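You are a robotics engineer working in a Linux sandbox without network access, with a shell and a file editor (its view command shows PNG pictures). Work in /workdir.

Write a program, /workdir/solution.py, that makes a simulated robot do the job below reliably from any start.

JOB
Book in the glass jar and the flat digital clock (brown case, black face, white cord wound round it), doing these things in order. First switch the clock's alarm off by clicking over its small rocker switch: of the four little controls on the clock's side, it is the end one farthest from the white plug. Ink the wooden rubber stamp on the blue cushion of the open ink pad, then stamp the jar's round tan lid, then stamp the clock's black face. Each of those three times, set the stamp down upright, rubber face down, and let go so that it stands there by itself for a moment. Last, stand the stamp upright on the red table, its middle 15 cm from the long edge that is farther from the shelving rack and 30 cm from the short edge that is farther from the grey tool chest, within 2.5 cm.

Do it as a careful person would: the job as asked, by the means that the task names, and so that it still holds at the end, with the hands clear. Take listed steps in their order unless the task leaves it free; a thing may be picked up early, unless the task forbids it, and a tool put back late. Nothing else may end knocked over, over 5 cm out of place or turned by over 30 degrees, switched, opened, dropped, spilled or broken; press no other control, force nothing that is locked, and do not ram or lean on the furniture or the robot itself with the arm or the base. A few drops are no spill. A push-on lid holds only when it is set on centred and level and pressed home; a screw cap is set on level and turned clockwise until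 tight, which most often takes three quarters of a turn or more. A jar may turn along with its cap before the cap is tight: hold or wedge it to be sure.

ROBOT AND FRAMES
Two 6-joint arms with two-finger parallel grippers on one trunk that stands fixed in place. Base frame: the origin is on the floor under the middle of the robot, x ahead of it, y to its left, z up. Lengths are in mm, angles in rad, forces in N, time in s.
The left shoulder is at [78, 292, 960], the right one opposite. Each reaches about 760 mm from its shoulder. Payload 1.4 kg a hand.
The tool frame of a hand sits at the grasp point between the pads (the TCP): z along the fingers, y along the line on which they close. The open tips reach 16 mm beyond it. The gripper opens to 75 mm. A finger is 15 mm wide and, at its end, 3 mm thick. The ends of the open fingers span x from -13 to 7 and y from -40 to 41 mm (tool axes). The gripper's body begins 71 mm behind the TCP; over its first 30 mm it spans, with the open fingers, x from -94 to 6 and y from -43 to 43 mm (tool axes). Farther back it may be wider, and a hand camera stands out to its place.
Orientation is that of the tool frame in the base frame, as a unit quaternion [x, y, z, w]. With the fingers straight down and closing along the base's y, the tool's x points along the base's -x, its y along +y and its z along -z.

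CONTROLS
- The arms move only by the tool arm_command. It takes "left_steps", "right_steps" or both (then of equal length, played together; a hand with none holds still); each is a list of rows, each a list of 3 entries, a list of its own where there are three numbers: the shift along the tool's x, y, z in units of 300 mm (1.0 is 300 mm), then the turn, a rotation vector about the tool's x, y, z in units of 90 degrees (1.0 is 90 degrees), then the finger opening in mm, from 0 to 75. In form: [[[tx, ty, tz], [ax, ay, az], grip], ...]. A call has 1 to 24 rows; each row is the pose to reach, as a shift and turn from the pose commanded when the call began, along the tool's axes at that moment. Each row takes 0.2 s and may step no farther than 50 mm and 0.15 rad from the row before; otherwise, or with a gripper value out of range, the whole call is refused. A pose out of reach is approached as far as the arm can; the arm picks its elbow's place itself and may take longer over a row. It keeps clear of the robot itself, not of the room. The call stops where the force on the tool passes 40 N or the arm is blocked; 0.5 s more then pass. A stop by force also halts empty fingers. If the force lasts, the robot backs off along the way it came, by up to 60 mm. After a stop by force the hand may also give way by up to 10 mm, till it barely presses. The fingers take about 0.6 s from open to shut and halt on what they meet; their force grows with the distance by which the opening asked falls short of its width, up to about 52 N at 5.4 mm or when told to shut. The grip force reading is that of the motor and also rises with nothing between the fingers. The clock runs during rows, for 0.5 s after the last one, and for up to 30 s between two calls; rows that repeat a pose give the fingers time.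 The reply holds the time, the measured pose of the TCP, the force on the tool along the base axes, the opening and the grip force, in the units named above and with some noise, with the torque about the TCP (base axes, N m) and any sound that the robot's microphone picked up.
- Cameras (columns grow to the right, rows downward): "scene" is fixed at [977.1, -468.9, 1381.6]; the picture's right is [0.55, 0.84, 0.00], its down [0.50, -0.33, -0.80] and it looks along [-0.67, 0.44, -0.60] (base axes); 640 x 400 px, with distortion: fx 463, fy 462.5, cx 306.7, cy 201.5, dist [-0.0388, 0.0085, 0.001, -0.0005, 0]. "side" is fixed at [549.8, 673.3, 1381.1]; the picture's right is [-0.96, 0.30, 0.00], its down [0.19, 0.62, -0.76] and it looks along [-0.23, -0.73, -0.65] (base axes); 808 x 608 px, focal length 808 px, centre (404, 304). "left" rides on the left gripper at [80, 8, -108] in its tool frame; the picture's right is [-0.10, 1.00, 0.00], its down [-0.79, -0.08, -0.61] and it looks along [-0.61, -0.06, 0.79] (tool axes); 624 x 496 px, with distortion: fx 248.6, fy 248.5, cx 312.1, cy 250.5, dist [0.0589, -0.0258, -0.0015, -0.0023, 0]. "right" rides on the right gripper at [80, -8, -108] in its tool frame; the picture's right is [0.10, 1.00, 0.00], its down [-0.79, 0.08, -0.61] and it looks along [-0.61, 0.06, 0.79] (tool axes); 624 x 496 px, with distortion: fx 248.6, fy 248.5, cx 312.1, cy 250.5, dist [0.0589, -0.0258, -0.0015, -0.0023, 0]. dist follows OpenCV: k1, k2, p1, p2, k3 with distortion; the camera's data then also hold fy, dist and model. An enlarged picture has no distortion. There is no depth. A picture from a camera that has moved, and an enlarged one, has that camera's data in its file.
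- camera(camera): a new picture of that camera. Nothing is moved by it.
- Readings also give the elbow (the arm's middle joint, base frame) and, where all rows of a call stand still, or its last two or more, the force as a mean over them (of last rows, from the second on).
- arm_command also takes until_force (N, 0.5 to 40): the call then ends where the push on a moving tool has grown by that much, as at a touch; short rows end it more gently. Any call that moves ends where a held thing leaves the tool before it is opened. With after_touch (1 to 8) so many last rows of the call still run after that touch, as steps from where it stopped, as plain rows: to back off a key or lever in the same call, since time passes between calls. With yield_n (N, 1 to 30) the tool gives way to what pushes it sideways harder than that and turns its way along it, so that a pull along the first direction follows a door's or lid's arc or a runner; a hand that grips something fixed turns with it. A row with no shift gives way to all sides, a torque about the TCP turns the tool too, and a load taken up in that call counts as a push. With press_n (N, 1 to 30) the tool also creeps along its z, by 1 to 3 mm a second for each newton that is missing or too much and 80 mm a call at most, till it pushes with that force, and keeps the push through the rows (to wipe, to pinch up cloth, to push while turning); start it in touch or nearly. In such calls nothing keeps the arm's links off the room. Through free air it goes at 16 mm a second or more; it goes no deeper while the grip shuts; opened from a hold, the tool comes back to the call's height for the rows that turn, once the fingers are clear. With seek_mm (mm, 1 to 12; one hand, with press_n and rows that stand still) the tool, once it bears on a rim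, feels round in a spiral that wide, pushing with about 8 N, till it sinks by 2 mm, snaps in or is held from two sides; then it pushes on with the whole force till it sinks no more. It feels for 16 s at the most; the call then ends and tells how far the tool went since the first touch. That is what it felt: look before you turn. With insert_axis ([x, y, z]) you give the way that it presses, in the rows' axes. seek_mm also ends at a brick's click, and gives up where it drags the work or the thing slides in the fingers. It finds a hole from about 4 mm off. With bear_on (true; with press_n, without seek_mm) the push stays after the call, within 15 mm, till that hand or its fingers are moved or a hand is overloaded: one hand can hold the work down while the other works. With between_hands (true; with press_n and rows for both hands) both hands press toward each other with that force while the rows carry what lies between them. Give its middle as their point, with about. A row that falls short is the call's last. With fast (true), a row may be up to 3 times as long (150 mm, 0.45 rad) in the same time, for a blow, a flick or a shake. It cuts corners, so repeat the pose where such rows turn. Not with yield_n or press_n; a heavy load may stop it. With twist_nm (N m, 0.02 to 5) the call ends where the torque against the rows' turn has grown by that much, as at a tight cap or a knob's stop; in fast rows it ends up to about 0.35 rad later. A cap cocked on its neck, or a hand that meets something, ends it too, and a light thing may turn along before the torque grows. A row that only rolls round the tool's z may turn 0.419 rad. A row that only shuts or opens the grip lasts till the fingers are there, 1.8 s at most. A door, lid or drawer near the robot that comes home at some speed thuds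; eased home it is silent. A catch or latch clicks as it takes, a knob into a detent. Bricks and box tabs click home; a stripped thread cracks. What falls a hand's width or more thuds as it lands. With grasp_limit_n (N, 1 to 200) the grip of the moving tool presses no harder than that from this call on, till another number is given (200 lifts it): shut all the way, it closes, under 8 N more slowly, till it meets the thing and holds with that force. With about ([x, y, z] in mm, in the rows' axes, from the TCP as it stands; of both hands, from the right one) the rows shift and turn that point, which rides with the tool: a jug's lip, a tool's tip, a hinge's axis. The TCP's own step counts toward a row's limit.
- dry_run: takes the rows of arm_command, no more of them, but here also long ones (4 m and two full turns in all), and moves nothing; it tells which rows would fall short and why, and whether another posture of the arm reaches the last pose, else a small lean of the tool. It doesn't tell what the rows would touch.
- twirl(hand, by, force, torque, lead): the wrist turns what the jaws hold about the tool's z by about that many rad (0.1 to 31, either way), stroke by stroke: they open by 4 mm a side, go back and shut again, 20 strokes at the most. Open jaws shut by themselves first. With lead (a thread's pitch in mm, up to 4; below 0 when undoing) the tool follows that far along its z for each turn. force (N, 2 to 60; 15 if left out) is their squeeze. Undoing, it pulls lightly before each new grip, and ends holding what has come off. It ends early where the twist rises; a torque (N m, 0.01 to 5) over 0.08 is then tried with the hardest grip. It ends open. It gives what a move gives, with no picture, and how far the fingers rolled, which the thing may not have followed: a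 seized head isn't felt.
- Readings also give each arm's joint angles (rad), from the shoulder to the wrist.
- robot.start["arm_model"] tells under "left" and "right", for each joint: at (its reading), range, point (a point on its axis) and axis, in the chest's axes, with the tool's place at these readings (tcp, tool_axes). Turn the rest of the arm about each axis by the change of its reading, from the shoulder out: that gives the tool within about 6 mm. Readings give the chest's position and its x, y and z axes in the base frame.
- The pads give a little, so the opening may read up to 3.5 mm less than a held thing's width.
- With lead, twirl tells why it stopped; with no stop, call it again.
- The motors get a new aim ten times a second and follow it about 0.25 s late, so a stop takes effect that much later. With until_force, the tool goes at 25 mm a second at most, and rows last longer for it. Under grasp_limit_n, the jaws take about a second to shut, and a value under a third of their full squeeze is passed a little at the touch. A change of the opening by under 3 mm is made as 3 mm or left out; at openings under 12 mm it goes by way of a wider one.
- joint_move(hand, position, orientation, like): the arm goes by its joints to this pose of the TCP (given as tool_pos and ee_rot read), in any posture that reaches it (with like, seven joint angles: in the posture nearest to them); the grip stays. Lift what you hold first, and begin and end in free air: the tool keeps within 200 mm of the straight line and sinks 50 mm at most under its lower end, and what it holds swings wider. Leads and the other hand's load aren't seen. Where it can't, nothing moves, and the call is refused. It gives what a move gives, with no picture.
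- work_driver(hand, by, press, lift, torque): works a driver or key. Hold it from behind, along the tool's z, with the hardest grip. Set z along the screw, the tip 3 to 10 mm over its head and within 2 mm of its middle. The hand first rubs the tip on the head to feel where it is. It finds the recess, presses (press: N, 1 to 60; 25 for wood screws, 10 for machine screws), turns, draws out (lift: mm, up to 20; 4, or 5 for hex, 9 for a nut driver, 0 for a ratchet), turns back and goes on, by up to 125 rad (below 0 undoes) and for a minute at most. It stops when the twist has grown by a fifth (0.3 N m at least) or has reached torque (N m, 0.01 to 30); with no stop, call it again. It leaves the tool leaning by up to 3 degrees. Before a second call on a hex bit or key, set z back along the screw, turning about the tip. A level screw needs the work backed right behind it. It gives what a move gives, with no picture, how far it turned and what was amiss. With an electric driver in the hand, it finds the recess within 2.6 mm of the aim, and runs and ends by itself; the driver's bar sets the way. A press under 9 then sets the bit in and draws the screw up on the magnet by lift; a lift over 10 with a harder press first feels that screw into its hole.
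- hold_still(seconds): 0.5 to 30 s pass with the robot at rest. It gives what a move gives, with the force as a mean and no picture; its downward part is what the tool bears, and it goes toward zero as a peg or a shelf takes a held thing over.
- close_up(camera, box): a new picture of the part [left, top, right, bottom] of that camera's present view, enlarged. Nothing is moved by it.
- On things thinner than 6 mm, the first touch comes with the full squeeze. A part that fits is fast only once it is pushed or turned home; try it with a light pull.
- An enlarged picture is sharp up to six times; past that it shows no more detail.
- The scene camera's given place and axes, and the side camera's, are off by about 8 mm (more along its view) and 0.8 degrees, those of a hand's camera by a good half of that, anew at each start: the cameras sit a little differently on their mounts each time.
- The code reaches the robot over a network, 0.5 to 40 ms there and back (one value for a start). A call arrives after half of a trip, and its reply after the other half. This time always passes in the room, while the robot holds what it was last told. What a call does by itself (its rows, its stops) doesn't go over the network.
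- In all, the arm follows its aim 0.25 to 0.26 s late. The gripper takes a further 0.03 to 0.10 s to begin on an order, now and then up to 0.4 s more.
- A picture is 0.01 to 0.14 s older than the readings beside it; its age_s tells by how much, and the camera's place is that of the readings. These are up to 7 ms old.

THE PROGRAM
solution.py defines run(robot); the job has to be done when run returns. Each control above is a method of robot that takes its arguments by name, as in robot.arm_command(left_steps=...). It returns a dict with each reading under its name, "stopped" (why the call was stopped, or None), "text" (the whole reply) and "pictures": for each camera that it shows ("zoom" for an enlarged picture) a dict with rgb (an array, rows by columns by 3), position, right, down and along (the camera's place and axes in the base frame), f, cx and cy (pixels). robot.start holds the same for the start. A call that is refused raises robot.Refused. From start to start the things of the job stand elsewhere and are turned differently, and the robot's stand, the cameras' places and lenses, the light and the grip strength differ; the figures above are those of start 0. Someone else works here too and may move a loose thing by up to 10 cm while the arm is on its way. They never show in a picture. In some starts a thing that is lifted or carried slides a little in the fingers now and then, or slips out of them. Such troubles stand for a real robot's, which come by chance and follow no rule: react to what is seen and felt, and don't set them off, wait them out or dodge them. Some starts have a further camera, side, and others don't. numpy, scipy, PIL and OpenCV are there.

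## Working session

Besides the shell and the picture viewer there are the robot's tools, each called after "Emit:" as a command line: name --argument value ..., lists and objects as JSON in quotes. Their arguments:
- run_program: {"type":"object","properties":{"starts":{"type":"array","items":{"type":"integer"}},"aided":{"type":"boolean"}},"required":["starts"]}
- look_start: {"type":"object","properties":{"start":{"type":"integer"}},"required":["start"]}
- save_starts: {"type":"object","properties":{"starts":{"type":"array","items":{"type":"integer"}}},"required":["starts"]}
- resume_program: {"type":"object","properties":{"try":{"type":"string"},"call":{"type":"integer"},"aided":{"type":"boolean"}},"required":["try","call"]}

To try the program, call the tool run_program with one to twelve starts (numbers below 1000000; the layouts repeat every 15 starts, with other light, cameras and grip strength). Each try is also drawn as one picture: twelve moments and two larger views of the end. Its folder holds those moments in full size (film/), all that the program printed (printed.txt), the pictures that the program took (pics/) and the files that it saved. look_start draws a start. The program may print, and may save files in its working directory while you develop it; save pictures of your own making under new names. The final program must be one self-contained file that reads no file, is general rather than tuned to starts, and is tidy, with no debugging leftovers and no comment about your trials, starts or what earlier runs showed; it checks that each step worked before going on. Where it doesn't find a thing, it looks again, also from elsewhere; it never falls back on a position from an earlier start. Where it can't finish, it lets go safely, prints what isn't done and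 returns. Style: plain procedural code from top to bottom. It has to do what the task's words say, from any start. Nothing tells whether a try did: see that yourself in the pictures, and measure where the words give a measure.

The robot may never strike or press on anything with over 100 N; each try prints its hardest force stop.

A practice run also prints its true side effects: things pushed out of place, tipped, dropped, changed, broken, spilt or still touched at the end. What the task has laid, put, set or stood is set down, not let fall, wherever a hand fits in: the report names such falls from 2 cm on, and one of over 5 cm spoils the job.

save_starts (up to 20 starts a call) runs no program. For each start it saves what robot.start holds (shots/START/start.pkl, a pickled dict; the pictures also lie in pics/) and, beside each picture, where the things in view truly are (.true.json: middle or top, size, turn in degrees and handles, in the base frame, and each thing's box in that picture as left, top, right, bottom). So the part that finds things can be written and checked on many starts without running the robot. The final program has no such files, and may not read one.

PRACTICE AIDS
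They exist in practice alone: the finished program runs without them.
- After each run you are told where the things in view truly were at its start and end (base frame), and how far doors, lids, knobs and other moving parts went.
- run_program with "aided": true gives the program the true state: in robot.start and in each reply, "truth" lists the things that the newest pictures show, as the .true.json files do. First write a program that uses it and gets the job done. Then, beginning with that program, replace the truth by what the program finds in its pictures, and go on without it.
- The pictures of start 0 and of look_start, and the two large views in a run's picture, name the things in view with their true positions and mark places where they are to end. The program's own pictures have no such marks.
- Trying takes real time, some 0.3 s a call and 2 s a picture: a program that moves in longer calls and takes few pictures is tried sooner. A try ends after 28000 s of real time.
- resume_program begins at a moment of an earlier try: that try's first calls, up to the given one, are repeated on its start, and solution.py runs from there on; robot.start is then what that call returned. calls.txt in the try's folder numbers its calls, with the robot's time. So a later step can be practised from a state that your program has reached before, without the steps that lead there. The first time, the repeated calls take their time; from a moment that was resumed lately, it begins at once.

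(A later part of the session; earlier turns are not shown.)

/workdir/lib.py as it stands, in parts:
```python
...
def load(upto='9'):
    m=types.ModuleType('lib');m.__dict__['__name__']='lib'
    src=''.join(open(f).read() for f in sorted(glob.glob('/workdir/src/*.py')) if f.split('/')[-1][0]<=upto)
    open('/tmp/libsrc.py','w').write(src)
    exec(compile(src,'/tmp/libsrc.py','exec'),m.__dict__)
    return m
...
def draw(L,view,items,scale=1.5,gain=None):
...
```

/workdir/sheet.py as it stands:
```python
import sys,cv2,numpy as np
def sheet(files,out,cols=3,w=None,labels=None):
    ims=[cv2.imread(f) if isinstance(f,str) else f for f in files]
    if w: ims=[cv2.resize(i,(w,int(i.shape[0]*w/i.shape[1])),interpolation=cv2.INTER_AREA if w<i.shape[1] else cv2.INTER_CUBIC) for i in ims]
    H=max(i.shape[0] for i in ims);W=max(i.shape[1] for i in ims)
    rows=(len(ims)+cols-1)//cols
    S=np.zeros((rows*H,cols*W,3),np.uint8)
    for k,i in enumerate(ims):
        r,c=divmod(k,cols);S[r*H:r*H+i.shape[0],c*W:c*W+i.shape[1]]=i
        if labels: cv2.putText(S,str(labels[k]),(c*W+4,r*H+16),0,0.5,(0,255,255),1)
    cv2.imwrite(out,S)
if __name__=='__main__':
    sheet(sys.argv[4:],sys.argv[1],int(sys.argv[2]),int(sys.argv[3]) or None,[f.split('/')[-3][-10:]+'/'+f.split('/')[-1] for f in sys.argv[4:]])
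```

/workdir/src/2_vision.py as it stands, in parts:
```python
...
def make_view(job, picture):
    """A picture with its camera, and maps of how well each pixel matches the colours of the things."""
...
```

```bash
cd /workdir && cat runs/007_start0/log.txt | cut -c1-190 | head -150
```

```text
 travel 1 [np.float64(208.0)]
  move 7 (430.0 80.0 1000.0 yaw -30.8 lean 15.0) err [-0.6  1.3  3.8] [-0.2 -0.3  0.5] F [-8.5  4.8 -5.2] w 75.0 t 2.0 # 1
  look 1 # 2
 travel 1 [np.float64(168.0)]
  move 5 (340.0 160.0 960.0 yaw -26.6 lean 40.0) err [ 0.3 -0.9 -2.8] [ 0.2  0.5 -0.3] F [ 4.  -3.1  2.2] w 75.0 t 3.6 # 3
  look 2 # 4
lens [ 0.5  3.  -0.7] 250 235
   fit table 5 (205.5 132.1 760.4 yaw 44.2 lean 3.5) 185 0.84
   fit pad 12 (370.6 209.2 753.9 yaw 16.1 lean 1.1) 67 1.0
   fit jar 3 (609.9 149.6 764.2 yaw 2.3 lean 1.7) 34 0.97
   fit stamp 8 (487.5 123.5 769.6 yaw 49.8 lean 1.7) 32 0.84
   fit table 5 (184.4 169.3 771.7 yaw 42.8 lean 0.1) 0 0.0
   fit pad 6 (1028.4 123.2 745.1 yaw 5.0 lean 0.5) 8 0.73
   fit jar 3 (609.2 148.2 758.9 yaw -1.3 lean 1.9) 53 0.9
   fit stamp 4 (499.9 122.4 750.2 yaw 43.9 lean 1.6) 45 0.92
   fit table 5 (210.8 138.9 760.6 yaw 42.4 lean 0.0) 0 0.0
   fit pad 6 (383.9 213.9 748.7 yaw 14.9 lean 2.1) 56 1.0
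   fit jar 2 (613.6 151.0 768.6 yaw 1.1 lean 1.8) 31 1.0
   fit stamp 8 (508.4 121.4 760.5 yaw 43.1 lean 0.8) 53 0.98
hand [-2.2  1.6 -1.3] 758.15 0.97 [ 0.4 -0.3  3.1  0.7  1.   0.4 -0.9 -0.9 -3.5]
   fit stamp 8 (486.9 136.1 759.1 yaw 43.5 lean 0.3) 31 0.91
   fit jar 3 (600.8 166.7 756.8 yaw -6.3 lean 0.1) 34 0.94
   fit pad 12 (362.8 221.3 753.5 yaw 17.5 lean 0.2) 67 1.0
   fit table 5 (199.3 139.8 758.1 yaw 45.9 lean 0.4) 190 0.83
   fit clock 4 (588.6 -170.4 757.4 yaw -134.5 lean 0.4) 87 0.59
   fit stamp 4 (495.6 134.2 755.6 yaw 41.2 lean 0.2) 42 0.89
   fit jar 4 (605.7 163.4 759.9 yaw 0.6 lean 0.1) 53 0.91
   fit pad 6 (999.2 150.9 755.3 yaw 7.1 lean 0.1) 9 0.6
   fit table 5 (172.3 170.5 758.8 yaw 45.3 lean 0.0) 0 0.0
   fit clock 4 (586.4 -169.3 764.9 yaw 45.2 lean 0.4) 155 0.6
   fit stamp 8 (505.9 133.1 757.8 yaw 39.8 lean 0.2) 49 0.91
   fit jar 3 (614.2 167.1 762.1 yaw 2.8 lean 0.2) 31 1.0
   fit pad 6 (370.7 221.6 757.2 yaw 17.4 lean 0.1) 56 1.0
   fit table 5 (205.9 138.6 758.2 yaw 45.4 lean 0.0) 0 0.0
   fit clock 4 (596.2 -127.2 760.8 yaw 137.8 lean 0.1) 86 0.35
hand [-0.6  0.   0.1] 761.03 0.98 [ 0.4 -0.3  3.6  0.3  1.1 -0.7 -0.6 -0.9 -2.9]
survey {'jar': '(606.1 167.5 761.0 yaw 1.1 lean 0.0)', 'stamp': '(493.2 137.6 761.0 yaw 41.0 lean 0.0)', 'pad': '(364.0 223.5 761.0 yaw 17.3 lean 0.0)', 'table': '(202.0 142.8 761.0 yaw 45.8
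  grip 0 0.0 37.0 at [340.3 159.4 956.8] F [ 1.5 -2.8  0.8]
 travel 1 [np.float64(42.0)]
  move 9 (414.5 -40.6 833.7 yaw -44.6 lean 48.0) err [-2.1  4.   1.9] [0.1 0.2 0.4] F [-4.3  3.7  2.5] w 0.0 t 10.7 # 6
  look 3 # 7
   fit clock 1 (583.7 -164.9 766.7 yaw 46.0 lean 0.4) 184 0.56
  move 4 (436.5 -69.5 799.4 yaw -44.0 lean 48.0) err [ 2.8 -2.6 -0.7] [ 0.  -0.2 -0.8] F [-4.9  5.   2.5] w 0.0 t 12.2 # 8
  move 1 (436.5 -69.5 799.4 yaw -44.0 lean 48.0) err [ 1.3 -1.3 -2.3] [-0.  -0.4  0.1] F [ 2.7 -2.7 -1.2] w 0.0 t 12.9 # 9
  look 4 # 10
   fit clock 1 (582.0 -164.7 768.4 yaw 45.8 lean 0.6) 188 0.8
  move 2 (449.6 -82.6 801.1 yaw -44.2 lean 48.0) err [ 0.5 -0.6  8.5] [-0.6 -0.5  0.2] F [-5.2  5.6  1.7] w 0.0 t 14.0 # 11
  move 1 (449.6 -82.6 801.1 yaw -44.2 lean 48.0) err [-0.5  2.  -2. ] [0.3 0.3 0.2] F [-5.5  6.   2.2] w 0.0 t 14.7 # 12
  move 1 (449.6 -82.6 801.1 yaw -44.2 lean 48.0) err [-0.6 -0.3 -0.7] [0.1 0.2 0.1] F [-2.1  3.5  1.4] w 0.0 t 15.5 # 13
  look 5 # 14
   fit clock 1 (581.0 -165.2 767.2 yaw 44.9 lean 0.2) 207 0.78
  move 1 (453.4 -84.7 799.9 yaw -45.1 lean 48.0) err [-0.4 -1.4  0.1] [-0.3 -0.1 -0.2] F [-2.6  2.4  1.2] w 0.0 t 16.3 # 15
  move 1 (453.4 -84.7 799.9 yaw -45.1 lean 48.0) err [ 0.3 -1.4  0. ] [-0.1 -0.2 -0. ] F [-5.7  4.4  1.2] w 0.0 t 17.1 # 16
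  move 1 (453.4 -84.7 799.9 yaw -45.1 lean 48.0) err [-0.6 -0.6 -0.7] [ 0.1  0.3 -0.1] F [-2.2  1.8  1.9] w 0.0 t 17.8 # 17
  move 1 (453.4 -84.7 799.9 yaw -45.1 lean 48.0) err [ 0.1 -0.7 -0.5] [ 0.1 -0.1 -0.1] F [-0.1 -0.2  1.9] w 0.0 t 18.6 # 18
  tip [-0.4  4.4 -0.4] [-0.2 -0.1  1.9]
  move 1 (455.2 -86.5 799.9 yaw -45.1 lean 48.0) err [-0.5  1.2 -0.2] [ 0.1 -0.  -0.2] F [-4.9  2.5  2. ] w 0.0 t 19.3 # 19
  tip [ 0.4  3.6 -0.2] [-1.7  5.2  2. ]
  move 1 (455.8 -87.1 799.9 yaw -45.1 lean 48.0) err [-1.   0.7  0.4] [0.2 0.2 0.1] F [-3.2  4.6  0.8] w 0.0 t 20.1 # 20
  tip [-0.2  2.8  0.4] [1.  5.5 0.8]
  move 1 (456.4 -87.6 799.9 yaw -45.1 lean 48.0) err [-1.1  1.9 -3.1] [0.6 0.7 0.1] F [-3.1  2.3  3.5] w 0.0 t 20.8 # 21
  tip [ 0.7  3.  -3.3] [-0.6  3.8  3.5]
  move 1 (456.2 -87.5 799.9 yaw -45.1 lean 48.0) err [-1.4 -0.1 -2.2] [ 0.2  0.6 -0.2] F [-0.5  0.4  0.3] w 0.0 t 21.6 # 22
  tip [-1.2  2.  -2.3] [-0.1  0.6  0.3]
  move 1 (456.9 -88.2 799.9 yaw -45.1 lean 48.0) err [-1.5  1.2 -2. ] [ 0.1  0.4 -0.1] F [ 0.  -1.9  0.4] w 0.0 t 22.3 # 23
  tip [-0.3  2.  -2. ] [-1.3 -1.3  0.4]
  move 1 (456.9 -88.2 799.9 yaw -45.1 lean 48.0) err [-1.6  1.2 -2. ] [ 0.2  0.4 -0.1] F [-1.3  0.8  0. ] w 0.0 t 23.1 # 24
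  tip [-0.3  2.1 -2.1] [-0.4  1.5  0. ]
  move 1 (456.9 -88.2 799.9 yaw -45.1 lean 48.0) err [-1.4  1.2 -1.8] [0.2 0.3 0.1] F [ 0.2 -1.7 -1.5] w 0.0 t 23.8 # 25
  tip [-0.1  1.9 -1.8] [-1.1 -1.3 -1.5]
  move 1 (457.0 -88.3 799.9 yaw -45.1 lean 48.0) err [-1.8  0.7 -1.8] [ 0.2  0.3 -0.1] F [-0.4 -0.1  0.2] w 0.0 t 24.6 # 26
  tip [-0.8  1.7 -1.8] [-0.4  0.2  0.2]
  move 1 (457.1 -88.4 799.9 yaw -45.1 lean 48.0) err [-2.9 -0.3 -1.4] [ 0.2  0.3 -0.2] F [-1.5  0.7 -0.5] w 0.0 t 25.5 # 27
  tip [-2.3  1.6 -1.4] [-0.6  1.6 -0.5]
  move 1 (457.2 -88.5 799.9 yaw -45.1 lean 48.0) err [-1.5  1.3 -1.7] [0.2 0.4 0. ] F [-4.6  2.8  0.1] w 0.0 t 26.3 # 28
  tip [-0.2  1.6 -1.8] [-1.3  5.2  0.1]
  move 1 (457.2 -88.5 799.9 yaw -45.1 lean 48.0) err [-1.4  1.1 -1.3] [0.5 0.3 0.2] F [-6.   3.9  0.3] w 0.0 t 27.0 # 29
  tip [-0.2  1.4 -1.4] [-1.5  7.   0.3]
  move 1 (457.3 -88.6 799.9 yaw -45.1 lean 48.0) err [-1.7  0.2 -0.7] [ 0.2  0.3 -0.1] F [-4.9  3.8  0.7] w 0.0 t 27.8 # 30
  tip [-1.1  0.9 -0.7] [-0.8  6.2  0.7]
  move 1 (457.7 -89.0 799.9 yaw -45.1 lean 48.0) err [-2.   0.2 -0.4] [ 0.1  0.4 -0.3] F [-5.4  4.1  0.1] w 0.0 t 28.5 # 31
  tip [-1.4  0.5 -0.4] [-0.9  6.7  0.1]
  move 1 (458.0 -89.3 799.9 yaw -45.1 lean 48.0) err [-2.1  0.7 -2.2] [ 0.2  0.3 -0.2] F [-6.2  3.  -0.7] w 0.0 t 29.3 # 32
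time: 29.3
left_tool_pos: [455.9, -88.6, 797.7]
left_ee_rot: [0.368, 0.831, -0.178, 0.377]
left_wrist_force: [-6.2, 3.0, -0.7]
left_wrist_torque: [-0.01, 0.05, 0.04]
left_grip_width: 0.0
left_finger_force: 36.6
left_joint angles: [0.757, 0.784, 0.0, 1.71, -0.209, 1.494, -0.042]
left_elbow: [210.0, 158.1, 1146.9]
right_tool_pos: [285.7, -430.6, 1011.5]
right_ee_rot: [0.001, 1.0, -0.007, 0.001]
right_wrist_force: [0.4, -0.3, 0.7]
right_wrist_torque: [-0.02, -0.01, 0.0]
right_grip_width: 75.0
right_finger_force: 0.2
right_joint angles: [-0.445, 0.105, 0.0, 1.59, 1.44, 1.583, -0.443]
right_elbow: [103.0, -320.0, 1223.1]
left joints allow a turn about the tool's z of: [1.92, -2.094]
chest position: [-0.2, 0.2, 960.0]
chest axes: [[1.0, 0.0, 0.0001], [0.0, 1.0, 0.0], [-0.0001, 0.0, 1.0]]
  look 6 # 33
  move 2 (435.8 -67.0 799.9 yaw -45.1 lean 48.0) err [19.1 -9.5  8.8] [-2.5 -3.6  1. ] F [ 4.  -4.1 -2.4] w 0.0 t 30.3 # 34
  look 7 # 35
   fit clock 1 (584.0 -162.1 769.2 yaw 45.6 lean 0.6) 229 0.8
  move 3 (408.9 -37.7 841.9 yaw -44.4 lean 48.0) err [ 2.3 -0.   1.2] [-0.3 -1.   0.1] F [ 4.5 -3.8 -3.1] w 0.0 t 31.6 # 36
  grip 75 74.3 0.1 at [411.2 -37.6 842.9] F [ 3.8 -2.1 -1.9]
plan pad [ 20.   39.   17.3 -10.1] 0.3
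 travel 1 [np.float64(2.0)]
  move 9 (451.2 138.1 869.6 yaw -0.6 lean 39.0) err [-5.1 -0.5 -4.2] [ 0.2  1.1 -0.9] F [-1.4 -0.5 -2.2] w 74.3 t 35.3 # 38
  look 8 # 39
   fit stamp 1 (495.5 138.9 762.3 yaw 43.0 lean 0.5) 71 0.8
  move 4 (481.8 139.1 835.9 yaw -0.6 lean 39.0) err [1.2 0.8 9. ] [-0.1 -0.6  1. ] F [-4.6  0.7  0.7] w 74.3 t 36.8 # 40
  move 1 (481.8 139.1 835.9 yaw -0.6 lean 39.0) err [ 4.9 -1.4  4.6] [-0.4 -1.1  0.1] F [ 0.1 -0.2  3. ] w 74.3 t 37.5 # 41
  move 1 (481.8 139.1 835.9 yaw -0.6 lean 39.0) err [1.1 0.1 0.3] [-0.1 -0.1  0.1] F [ 0.7 -0.9  1.1] w 74.3 t 38.3 # 42
  look 9 # 43
   fit stamp 1 (494.8 139.3 762.7 yaw 44.9 lean 0.5) 97 0.82
  move 2 (493.7 139.4 820.7 yaw -0.6 lean 39.0) err [-5.7  1.9 -4.3] [ 0.4  1.1 -0.2] F [-3.4  1.1  2. ] w 74.3 t 39.3 # 44
  move 1 (493.7 139.4 820.7 yaw -0.6 lean 39.0) err [-0.6  0.  -0.2] [-0.   0.2 -0.1] F [ 0.1 -1.4  0.4] w 74.3 t 40.1 # 45
  look 10 # 46
   fit stamp 1 (493.7 140.0 763.5 yaw 47.0 lean 0.5) 102 0.79
  grip 0 29.8 25.9 at [494.2 138.6 821.1] F [-2.  -0.1  0.3]
  look 11 # 48
   fit stamp 1 (494.0 137.7 763.3 yaw 46.9 lean 0.8) 69 0.74
   held knob [-1.8 -0.2 -3.3] turn [-0.7  0.2  0. ]
  move 3 (494.2 138.6 846.1 yaw -0.5 lean 39.0) err [ -3.7   2.4 -13.1] [0.6 1.2 0.1] F [-1.3  0.9 -3.3] w 29.8 t 44.3 # 49
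  look 12 # 50
   fit stamp 1 (487.6 140.5 775.5 yaw 46.4 lean 1.0) 71 0.73
   held knob [-1.  -0.  -4.3] turn [ 0.4  0.9 -0. ]
 travel 2 [np.float64(-7.0), np.float64(1.0)]
  move 2 (490.5 141.0 888.2 yaw -0.9 lean 37.8) err [1.1 0.2 1.1] [-0.1 -0.1 -0. ] F [-0.4 -0.2 -3. ] w 29.8 t 45.4 # 51
  move 7 (327.9 245.2 888.2 yaw -29.7 lean 37.8) err [ 5.9 -0.3  5.2] [-0.6 -1.   0.3] F [ 5.7 -1.7 -0.8] w 29.8 t 47.4 # 52
  look 13 # 53
   fit stamp 1 (331.3 245.0 836.5 yaw 16.5 lean 2.9) 79 0.82
   held knob [ 0.8  0.8 -6.5] turn [-2.9 -0.3 -0. ]
   fit pad 1 (365.0 231.3 769.4 yaw 17.2 lean 0.6) 93 0.99
  move 4 (368.4 230.6 855.9 yaw -28.6 lean 37.8) err [-8.5  0.1 -0.5] [ 0.4  0.5 -0.6] F [-3.2  0.2  0.3] w 29.8 t 48.8 # 54
  move 1 (368.4 230.6 855.9 yaw -28.6 lean 37.8) err [-0.5 -0.7 -0.1] [-0.1  0.1  0.2] F [-3.8  1.3 -0.6] w 29.8 t 49.6 # 55
  look 14 # 56
   fit stamp 1 (364.8 229.9 798.8 yaw 17.5 lean 1.1) 79 0.82
   held knob [-0.4 -0.3 -5.4] turn [-0.9  0.6  0. ]
   fit pad 1 (363.7 229.4 767.9 yaw 17.0 lean 0.7) 128 0.98
  move 1 (366.6 229.3 846.4 yaw -28.7 lean 37.8) err [ 6.7 -0.6  6.4] [-0.2 -1.1  0.1] F [0.5 0.3 3.4] w 29.8 t 50.4 # 57
  move 1 (366.6 229.3 846.4 yaw -28.7 lean 37.8) err [-2.   0.  -1.7] [-0.1  0.3  0.1] F [-2.2  2.1  0.4] w 29.8 t 51.2 # 58
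  move 1 (366.6 229.3 846.4 yaw -28.7 lean 37.8) err [-2.5  0.1 -2.6] [0.1 0.6 0. ] F [ 1.7  1.1 -0.2] w 29.8 t 51.9 # 59
  move 1 (366.6 229.3 846.4 yaw -28.7 lean 37.8) err [-1.3  0.2 -1.8] [0.1 0.3 0.2] F [-1.7  1.  -1.2] w 29.8 t 52.7 # 60
  move 1 (366.6 229.3 846.4 yaw -28.7 lean 37.8) err [ 0.8  0.  -0. ] [ 0.1  0.  -0.1] F [-1.6  0.9 -1.2] w 29.8 t 53.4 # 61
  move 1 (366.6 229.3 844.4 yaw -28.7 lean 37.8) err [2.5 0.3 1.9] [ 0.  -0.3 -0. ] F [-0.9  0.   1.2] w 29.8 t 54.2 # 62
```

View /workdir/runs/007_start0/film.png

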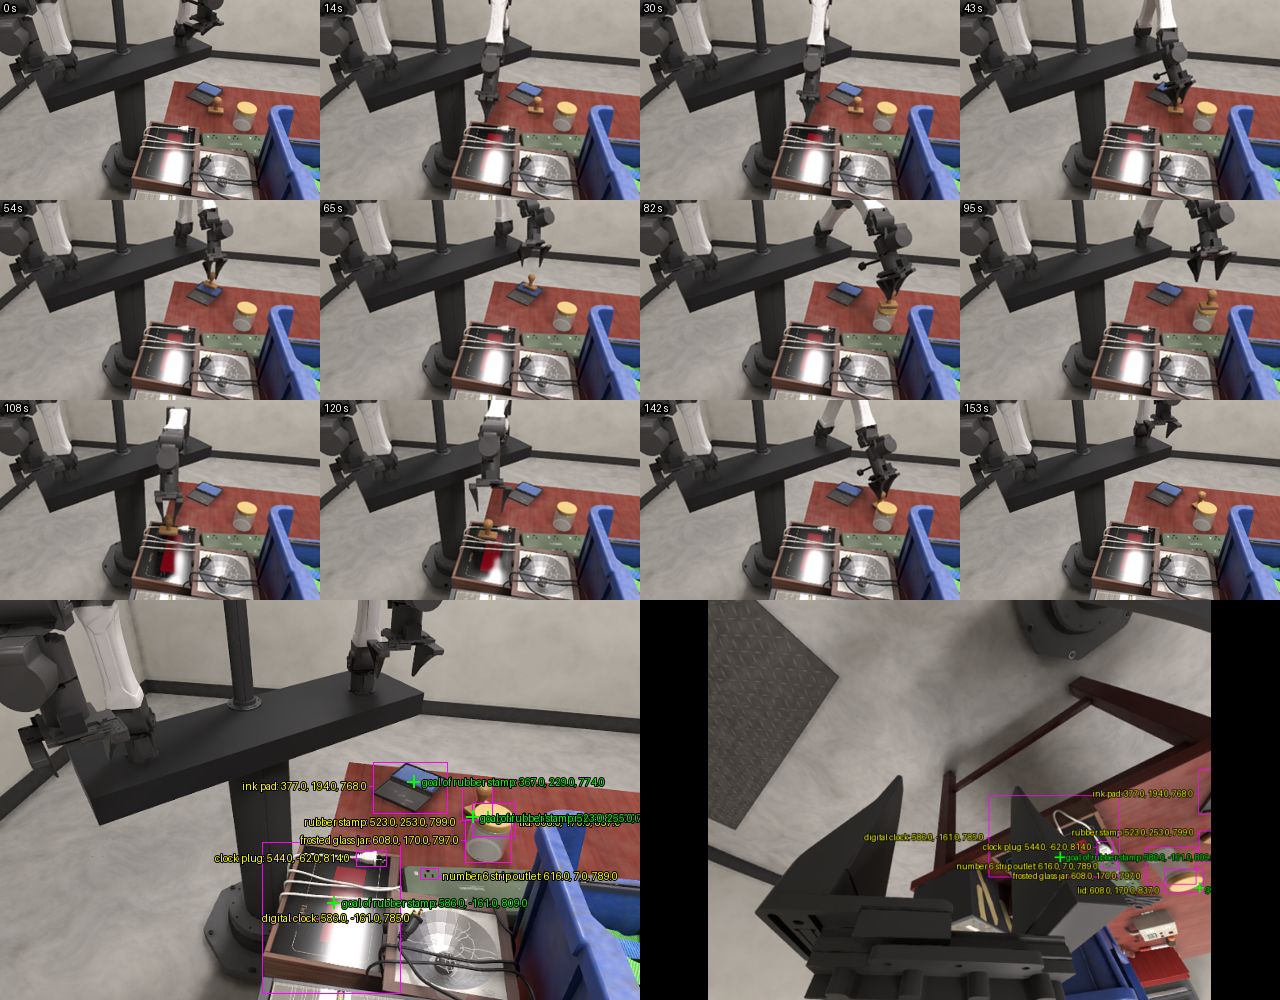

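```bash
cd /workdir && grep -E "gap|STOOD|grip|held|!!|fit" runs/007_start0/log.txt | sed -n '45,200p' | cut -c1-150; cat > show.py <<'E'
"""python3 show.py RUN n1 n2 ... [crop=x0,y0,x1,y1] [s=scale] [c=cols] : overlays of logged fits"""
import lib,sys,pickle,json,glob,cv2,numpy as np
from sheet import sheet
L=lib.load('4')
def loadpic(f):
    p=json.load(open(f.replace('.png','.json')));p['rgb']=cv2.imread(f)[...,::-1].copy();return p
def views(run):
    tape=pickle.load(open(run+'/tape.pkl','rb'));files=sorted(f for f in glob.glob(run+'/pics/*.png') if not f.split('/')[-1].startswith('000') and ('left' in f or 'zoom' in f))
    V=[t for t in tape if t[0]=='view'];out={}
    byn={int(f.split('/')[-1][:3]):f for f in files};lefts=[f for f in files if 'left' in f]
    if len(files)==len(V): lefts=files
    for t,f in zip(V,lefts): out[t[1]]=(t,f,[(x[2],x[3],x[4],x[5]) for x in tape if x[0]=='fit' and x[1]==t[1]])
    return out
def build(e):
    t,f,fits=e;job=dict(t[4],reply=t[3],places=dict(t[5]));return job,L.make_view(job,loadpic(f))
if __name__=='__main__':
    run=glob.glob('runs/'+sys.argv[1]+'*')[0];o=dict(a.split('=') for a in sys.argv[2:] if '=' in a);V=views(run);ims=[];lab=[];s=float(o.get('s',1))
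    for n in [int(a) for a in sys.argv[2:] if '=' not in a]:
        job,v=build(V[n]);im=lib.draw(L,v,[(k,T) for k,T,c,sh in V[n][2]] if 'raw' not in o else [],s)
        if 'crop' in o: x0,y0,x1,y1=[int(int(a)*s) for a in o['crop'].split(',')];im=im[y0:y1,x0:x1]
        ims.append(im);lab.append('%d '%n+' '.join('%s %d %.2f'%(k,c,sh) for k,T,c,sh in V[n][2]))
    sheet(ims,'v/a.png',int(o.get('c',3)),None,lab)
E
python3 show.py 007 3 4 5 6 7 10 crop=150,60,500,330 s=1.8; python3 sheet.py v/b.png 2 800 runs/007_start0/pics/*zoom.png
```

```text
   held knob [ 0.8  0.8 -6.5] turn [-2.9 -0.3 -0. ]
   fit pad 1 (365.0 231.3 769.4 yaw 17.2 lean 0.6) 93 0.99
   fit stamp 1 (364.8 229.9 798.8 yaw 17.5 lean 1.1) 79 0.82
   held knob [-0.4 -0.3 -5.4] turn [-0.9  0.6  0. ]
   fit pad 1 (363.7 229.4 767.9 yaw 17.0 lean 0.7) 128 0.98
  gap 6.88 1.2
  gap 6.88 1.1
  gap 5.38 0.2
  gap 1.58 1.6
  gap -1.52 1.7
  gap -1.52 2.4
  gap -2.02 3.3
   fit stamp 1 (368.4 228.6 779.0 yaw 20.4 lean 0.7) 70 0.74
   held knob [-1.9  0.1 -2.5] turn [-0.4  0.6  0. ]
  grip 75 74.8 0.0 at [368.8 228.9 837.5] F [-1.9  0.1  1.9]
   fit stamp 1 (370.7 230.5 779.5 yaw 17.6 lean 0.2) 82 0.87
STOOD pad [ 7.1 -1.  -2.5] [([369.0, 231.0, 813.0], -162.0, 0)]
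   fit stamp 1 (372.3 231.1 779.6 yaw 17.5 lean 0.5) 76 0.81
   fit stamp 1 (369.7 229.0 779.0 yaw 17.4 lean 0.9) 104 0.9
   fit stamp 1 (368.0 229.8 779.7 yaw 17.3 lean 0.4) 103 0.79
  grip 0 30.0 26.1 at [366.6 229.5 835.4] F [ 0.1 -0.1 -0.2]
   fit stamp 1 (368.7 228.9 779.2 yaw 18.9 lean 1.0) 65 0.7
   held knob [-4.5 -0.3 -3.1] turn [ 0.1 -1.   0. ]
   fit stamp 1 (361.8 231.2 798.9 yaw 18.3 lean 1.1) 85 0.92
   held knob [-2.7  0.2 -5.2] turn [-1.  -0.4 -0. ]
   fit stamp 1 (562.3 165.9 917.5 yaw 57.8 lean 2.4) 78 0.83
   held knob [-1.9 -0.4 -5.3] turn [-1.4 -1.9 -0. ]
   fit jar 1 (607.8 166.1 762.9 yaw 0.7 lean 0.1) 55 0.92
   fit stamp 1 (606.2 165.5 869.3 yaw 56.1 lean 1.3) 69 0.74
   held knob [-2.6 -0.2 -5.8] turn [ 0.7 -1.   0. ]
   fit jar 1 (607.6 169.5 764.6 yaw 2.8 lean 0.3) 70 0.9
  gap 3.27 1.8
  gap 0.97 1.2
  gap 1.17 1.7
  gap 0.27 3.0
  gap 0.27 2.3
  gap 0.07 3.5
  gap 0.17 2.3
   fit stamp 1 (611.6 168.9 854.9 yaw 56.1 lean 1.8) 63 0.66
   held knob [-2.2 -0.3 -5.4] turn [-1.1 -1.4 -0. ]
  grip 75 74.3 0.0 at [611.7 168.6 911.1] F [ 2.9 -1.2  0.4]
   fit stamp 1 (610.4 166.1 854.4 yaw 58.3 lean 1.4) 75 0.79
STOOD jar [ 2.6 -3.5 -0.1] [([612.0, 169.0, 889.0], -124.0, 0)]
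   fit stamp 1 (613.8 170.4 857.1 yaw 56.5 lean 0.5) 88 0.93
   fit stamp 1 (612.9 170.1 855.9 yaw 56.5 lean 0.4) 110 0.92
   fit stamp 1 (612.5 167.0 855.2 yaw 55.8 lean 0.3) 111 0.84
  grip 0 29.8 26.1 at [614.5 169.2 913.9] F [-5.1  1.1  0.5]
   fit stamp 1 (613.4 170.1 855.6 yaw 57.0 lean 2.8) 80 0.8
   held knob [ 1.1  0.3 -5.2] turn [-2.8 -0.6 -0. ]
   fit stamp 1 (610.1 170.7 871.9 yaw 56.7 lean 2.7) 86 0.87
   held knob [ 2.   0.4 -7. ] turn [-2.6 -0.3 -0. ]
   fit stamp 1 (493.7 -97.1 882.1 yaw 45.5 lean 3.8) 71 0.72
   held knob [ 2.7  0.7 -7.6] turn [-3.7 -0.8 -0. ]
   fit clock 1 (584.5 -169.0 766.5 yaw 45.3 lean 0.8) 241 0.52
   fit stamp 1 (528.7 -129.9 831.1 yaw 49.8 lean 10.9) 53 0.5
   fit clock 1 (586.1 -169.1 767.5 yaw 45.2 lean 1.1) 364 0.54
  gap -1.79 1.7
  gap -1.59 0.0
  gap -1.89 1.6
  gap -2.39 1.1
  gap -1.09 -0.7
  gap -1.79 -0.5
  gap -2.59 1.3
   fit stamp 1 (533.3 -133.3 815.6 yaw 47.2 lean 3.8) 66 0.66
   held knob [ 2.5 -0.2 -8.3] turn [-3.7 -0.9 -0. ]
  grip 75 74.5 0.0 at [ 536.4 -135.7  873.1] F [-5.   5.  -1.2]
   fit stamp 1 (532.1 -135.9 816.3 yaw 46.6 lean 3.9) 86 0.89
STOOD clock [-2.5 -3.3 -0.1] [([536.0, -131.0, 845.0], -136.0, 0)]
   fit stamp 1 (533.7 -133.1 816.6 yaw 45.5 lean 0.4) 69 0.72
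   fit stamp 1 (534.9 -133.5 814.4 yaw 42.6 lean 0.5) 82 0.69
   fit stamp 1 (535.1 -135.4 815.9 yaw 43.5 lean 0.4) 94 0.72
  grip 0 30.2 31.2 at [ 534.1 -133.   876.5] F [-0.7  0.3 -0.9]
   fit stamp 1 (534.4 -133.7 817.7 yaw 43.6 lean 3.3) 76 0.77
   held knob [ 0.2  0.6 -3.7] turn [-3.2  0.7  0. ]
   fit stamp 1 (535.3 -134.0 853.8 yaw 44.3 lean 6.4) 70 0.72
   held knob [ 2.8  1.4 -6.1] turn [-6.2  1.3  0.1]
   fit stamp 1 (476.6 256.6 825.9 yaw 84.4 lean 2.9) 79 0.82
   held knob [-1.5 -0.  -2.1] turn [-2.9  0.3  0. ]
   fit stamp 1 (519.6 253.0 774.9 yaw 83.6 lean 1.9) 82 0.84
   held knob [-1.5 -0.3 -1.6] turn [-1.9 -0.3 -0. ]
  gap 4.32 1.4
  gap 3.62 2.2
  gap 3.82 2.3
  gap 3.82 1.3
  gap 3.72 3.0
  gap 3.52 3.6
  gap 3.22 2.7
   fit stamp 1 (522.1 252.2 765.2 yaw 83.4 lean 2.2) 79 0.81
   held knob [-2.2 -0.2 -1.3] turn [-2.2 -0.2 -0. ]
  grip 75 75.0 0.0 at [513.6 253.6 819.8] F [-0.6  0.3  3.1]
   fit stamp 1 (523.5 252.1 765.6 yaw 83.4 lean 1.9) 81 0.9
STOOD table [ 2.5 -4.3  4.6] [([523.0, 253.0, 799.0], -98.0, 0)]
```

View /workdir/v/a.png

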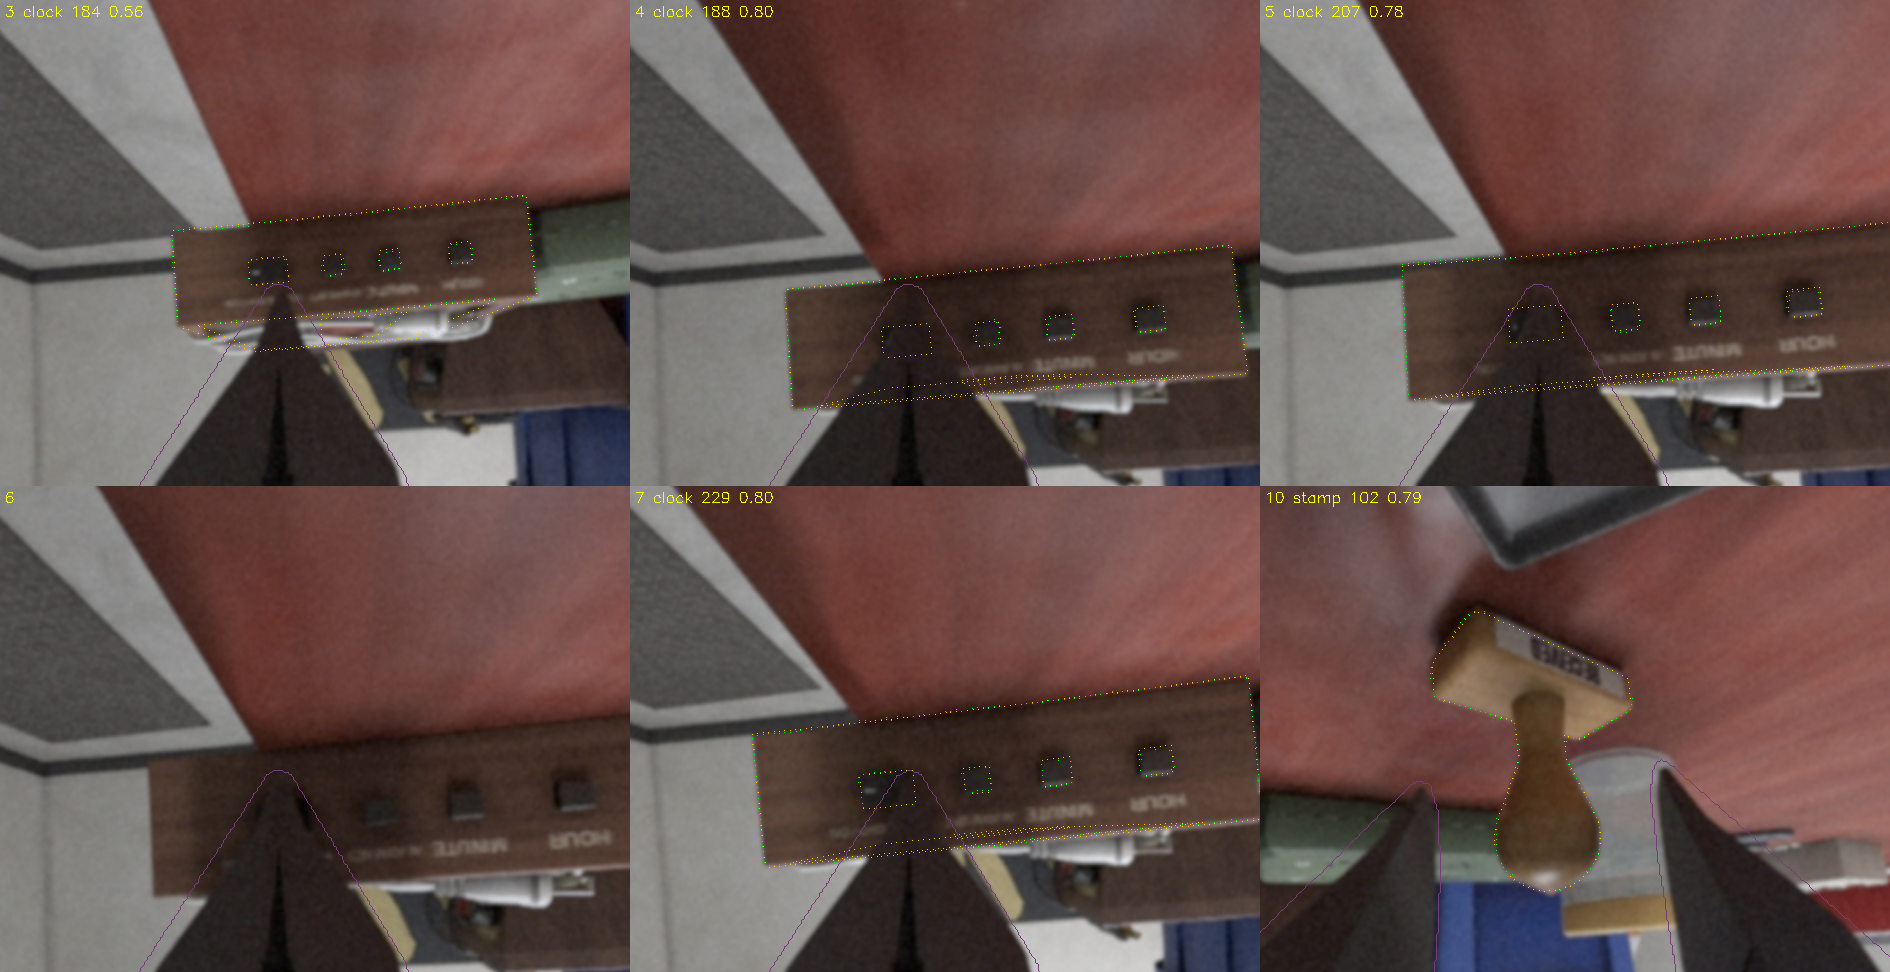

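```bash
cd /workdir && python3 show.py 007 13 14 16 22 23 25 31 32 33 34 37 39 crop=110,0,530,320 s=1.5
```

```text
(no output)
```

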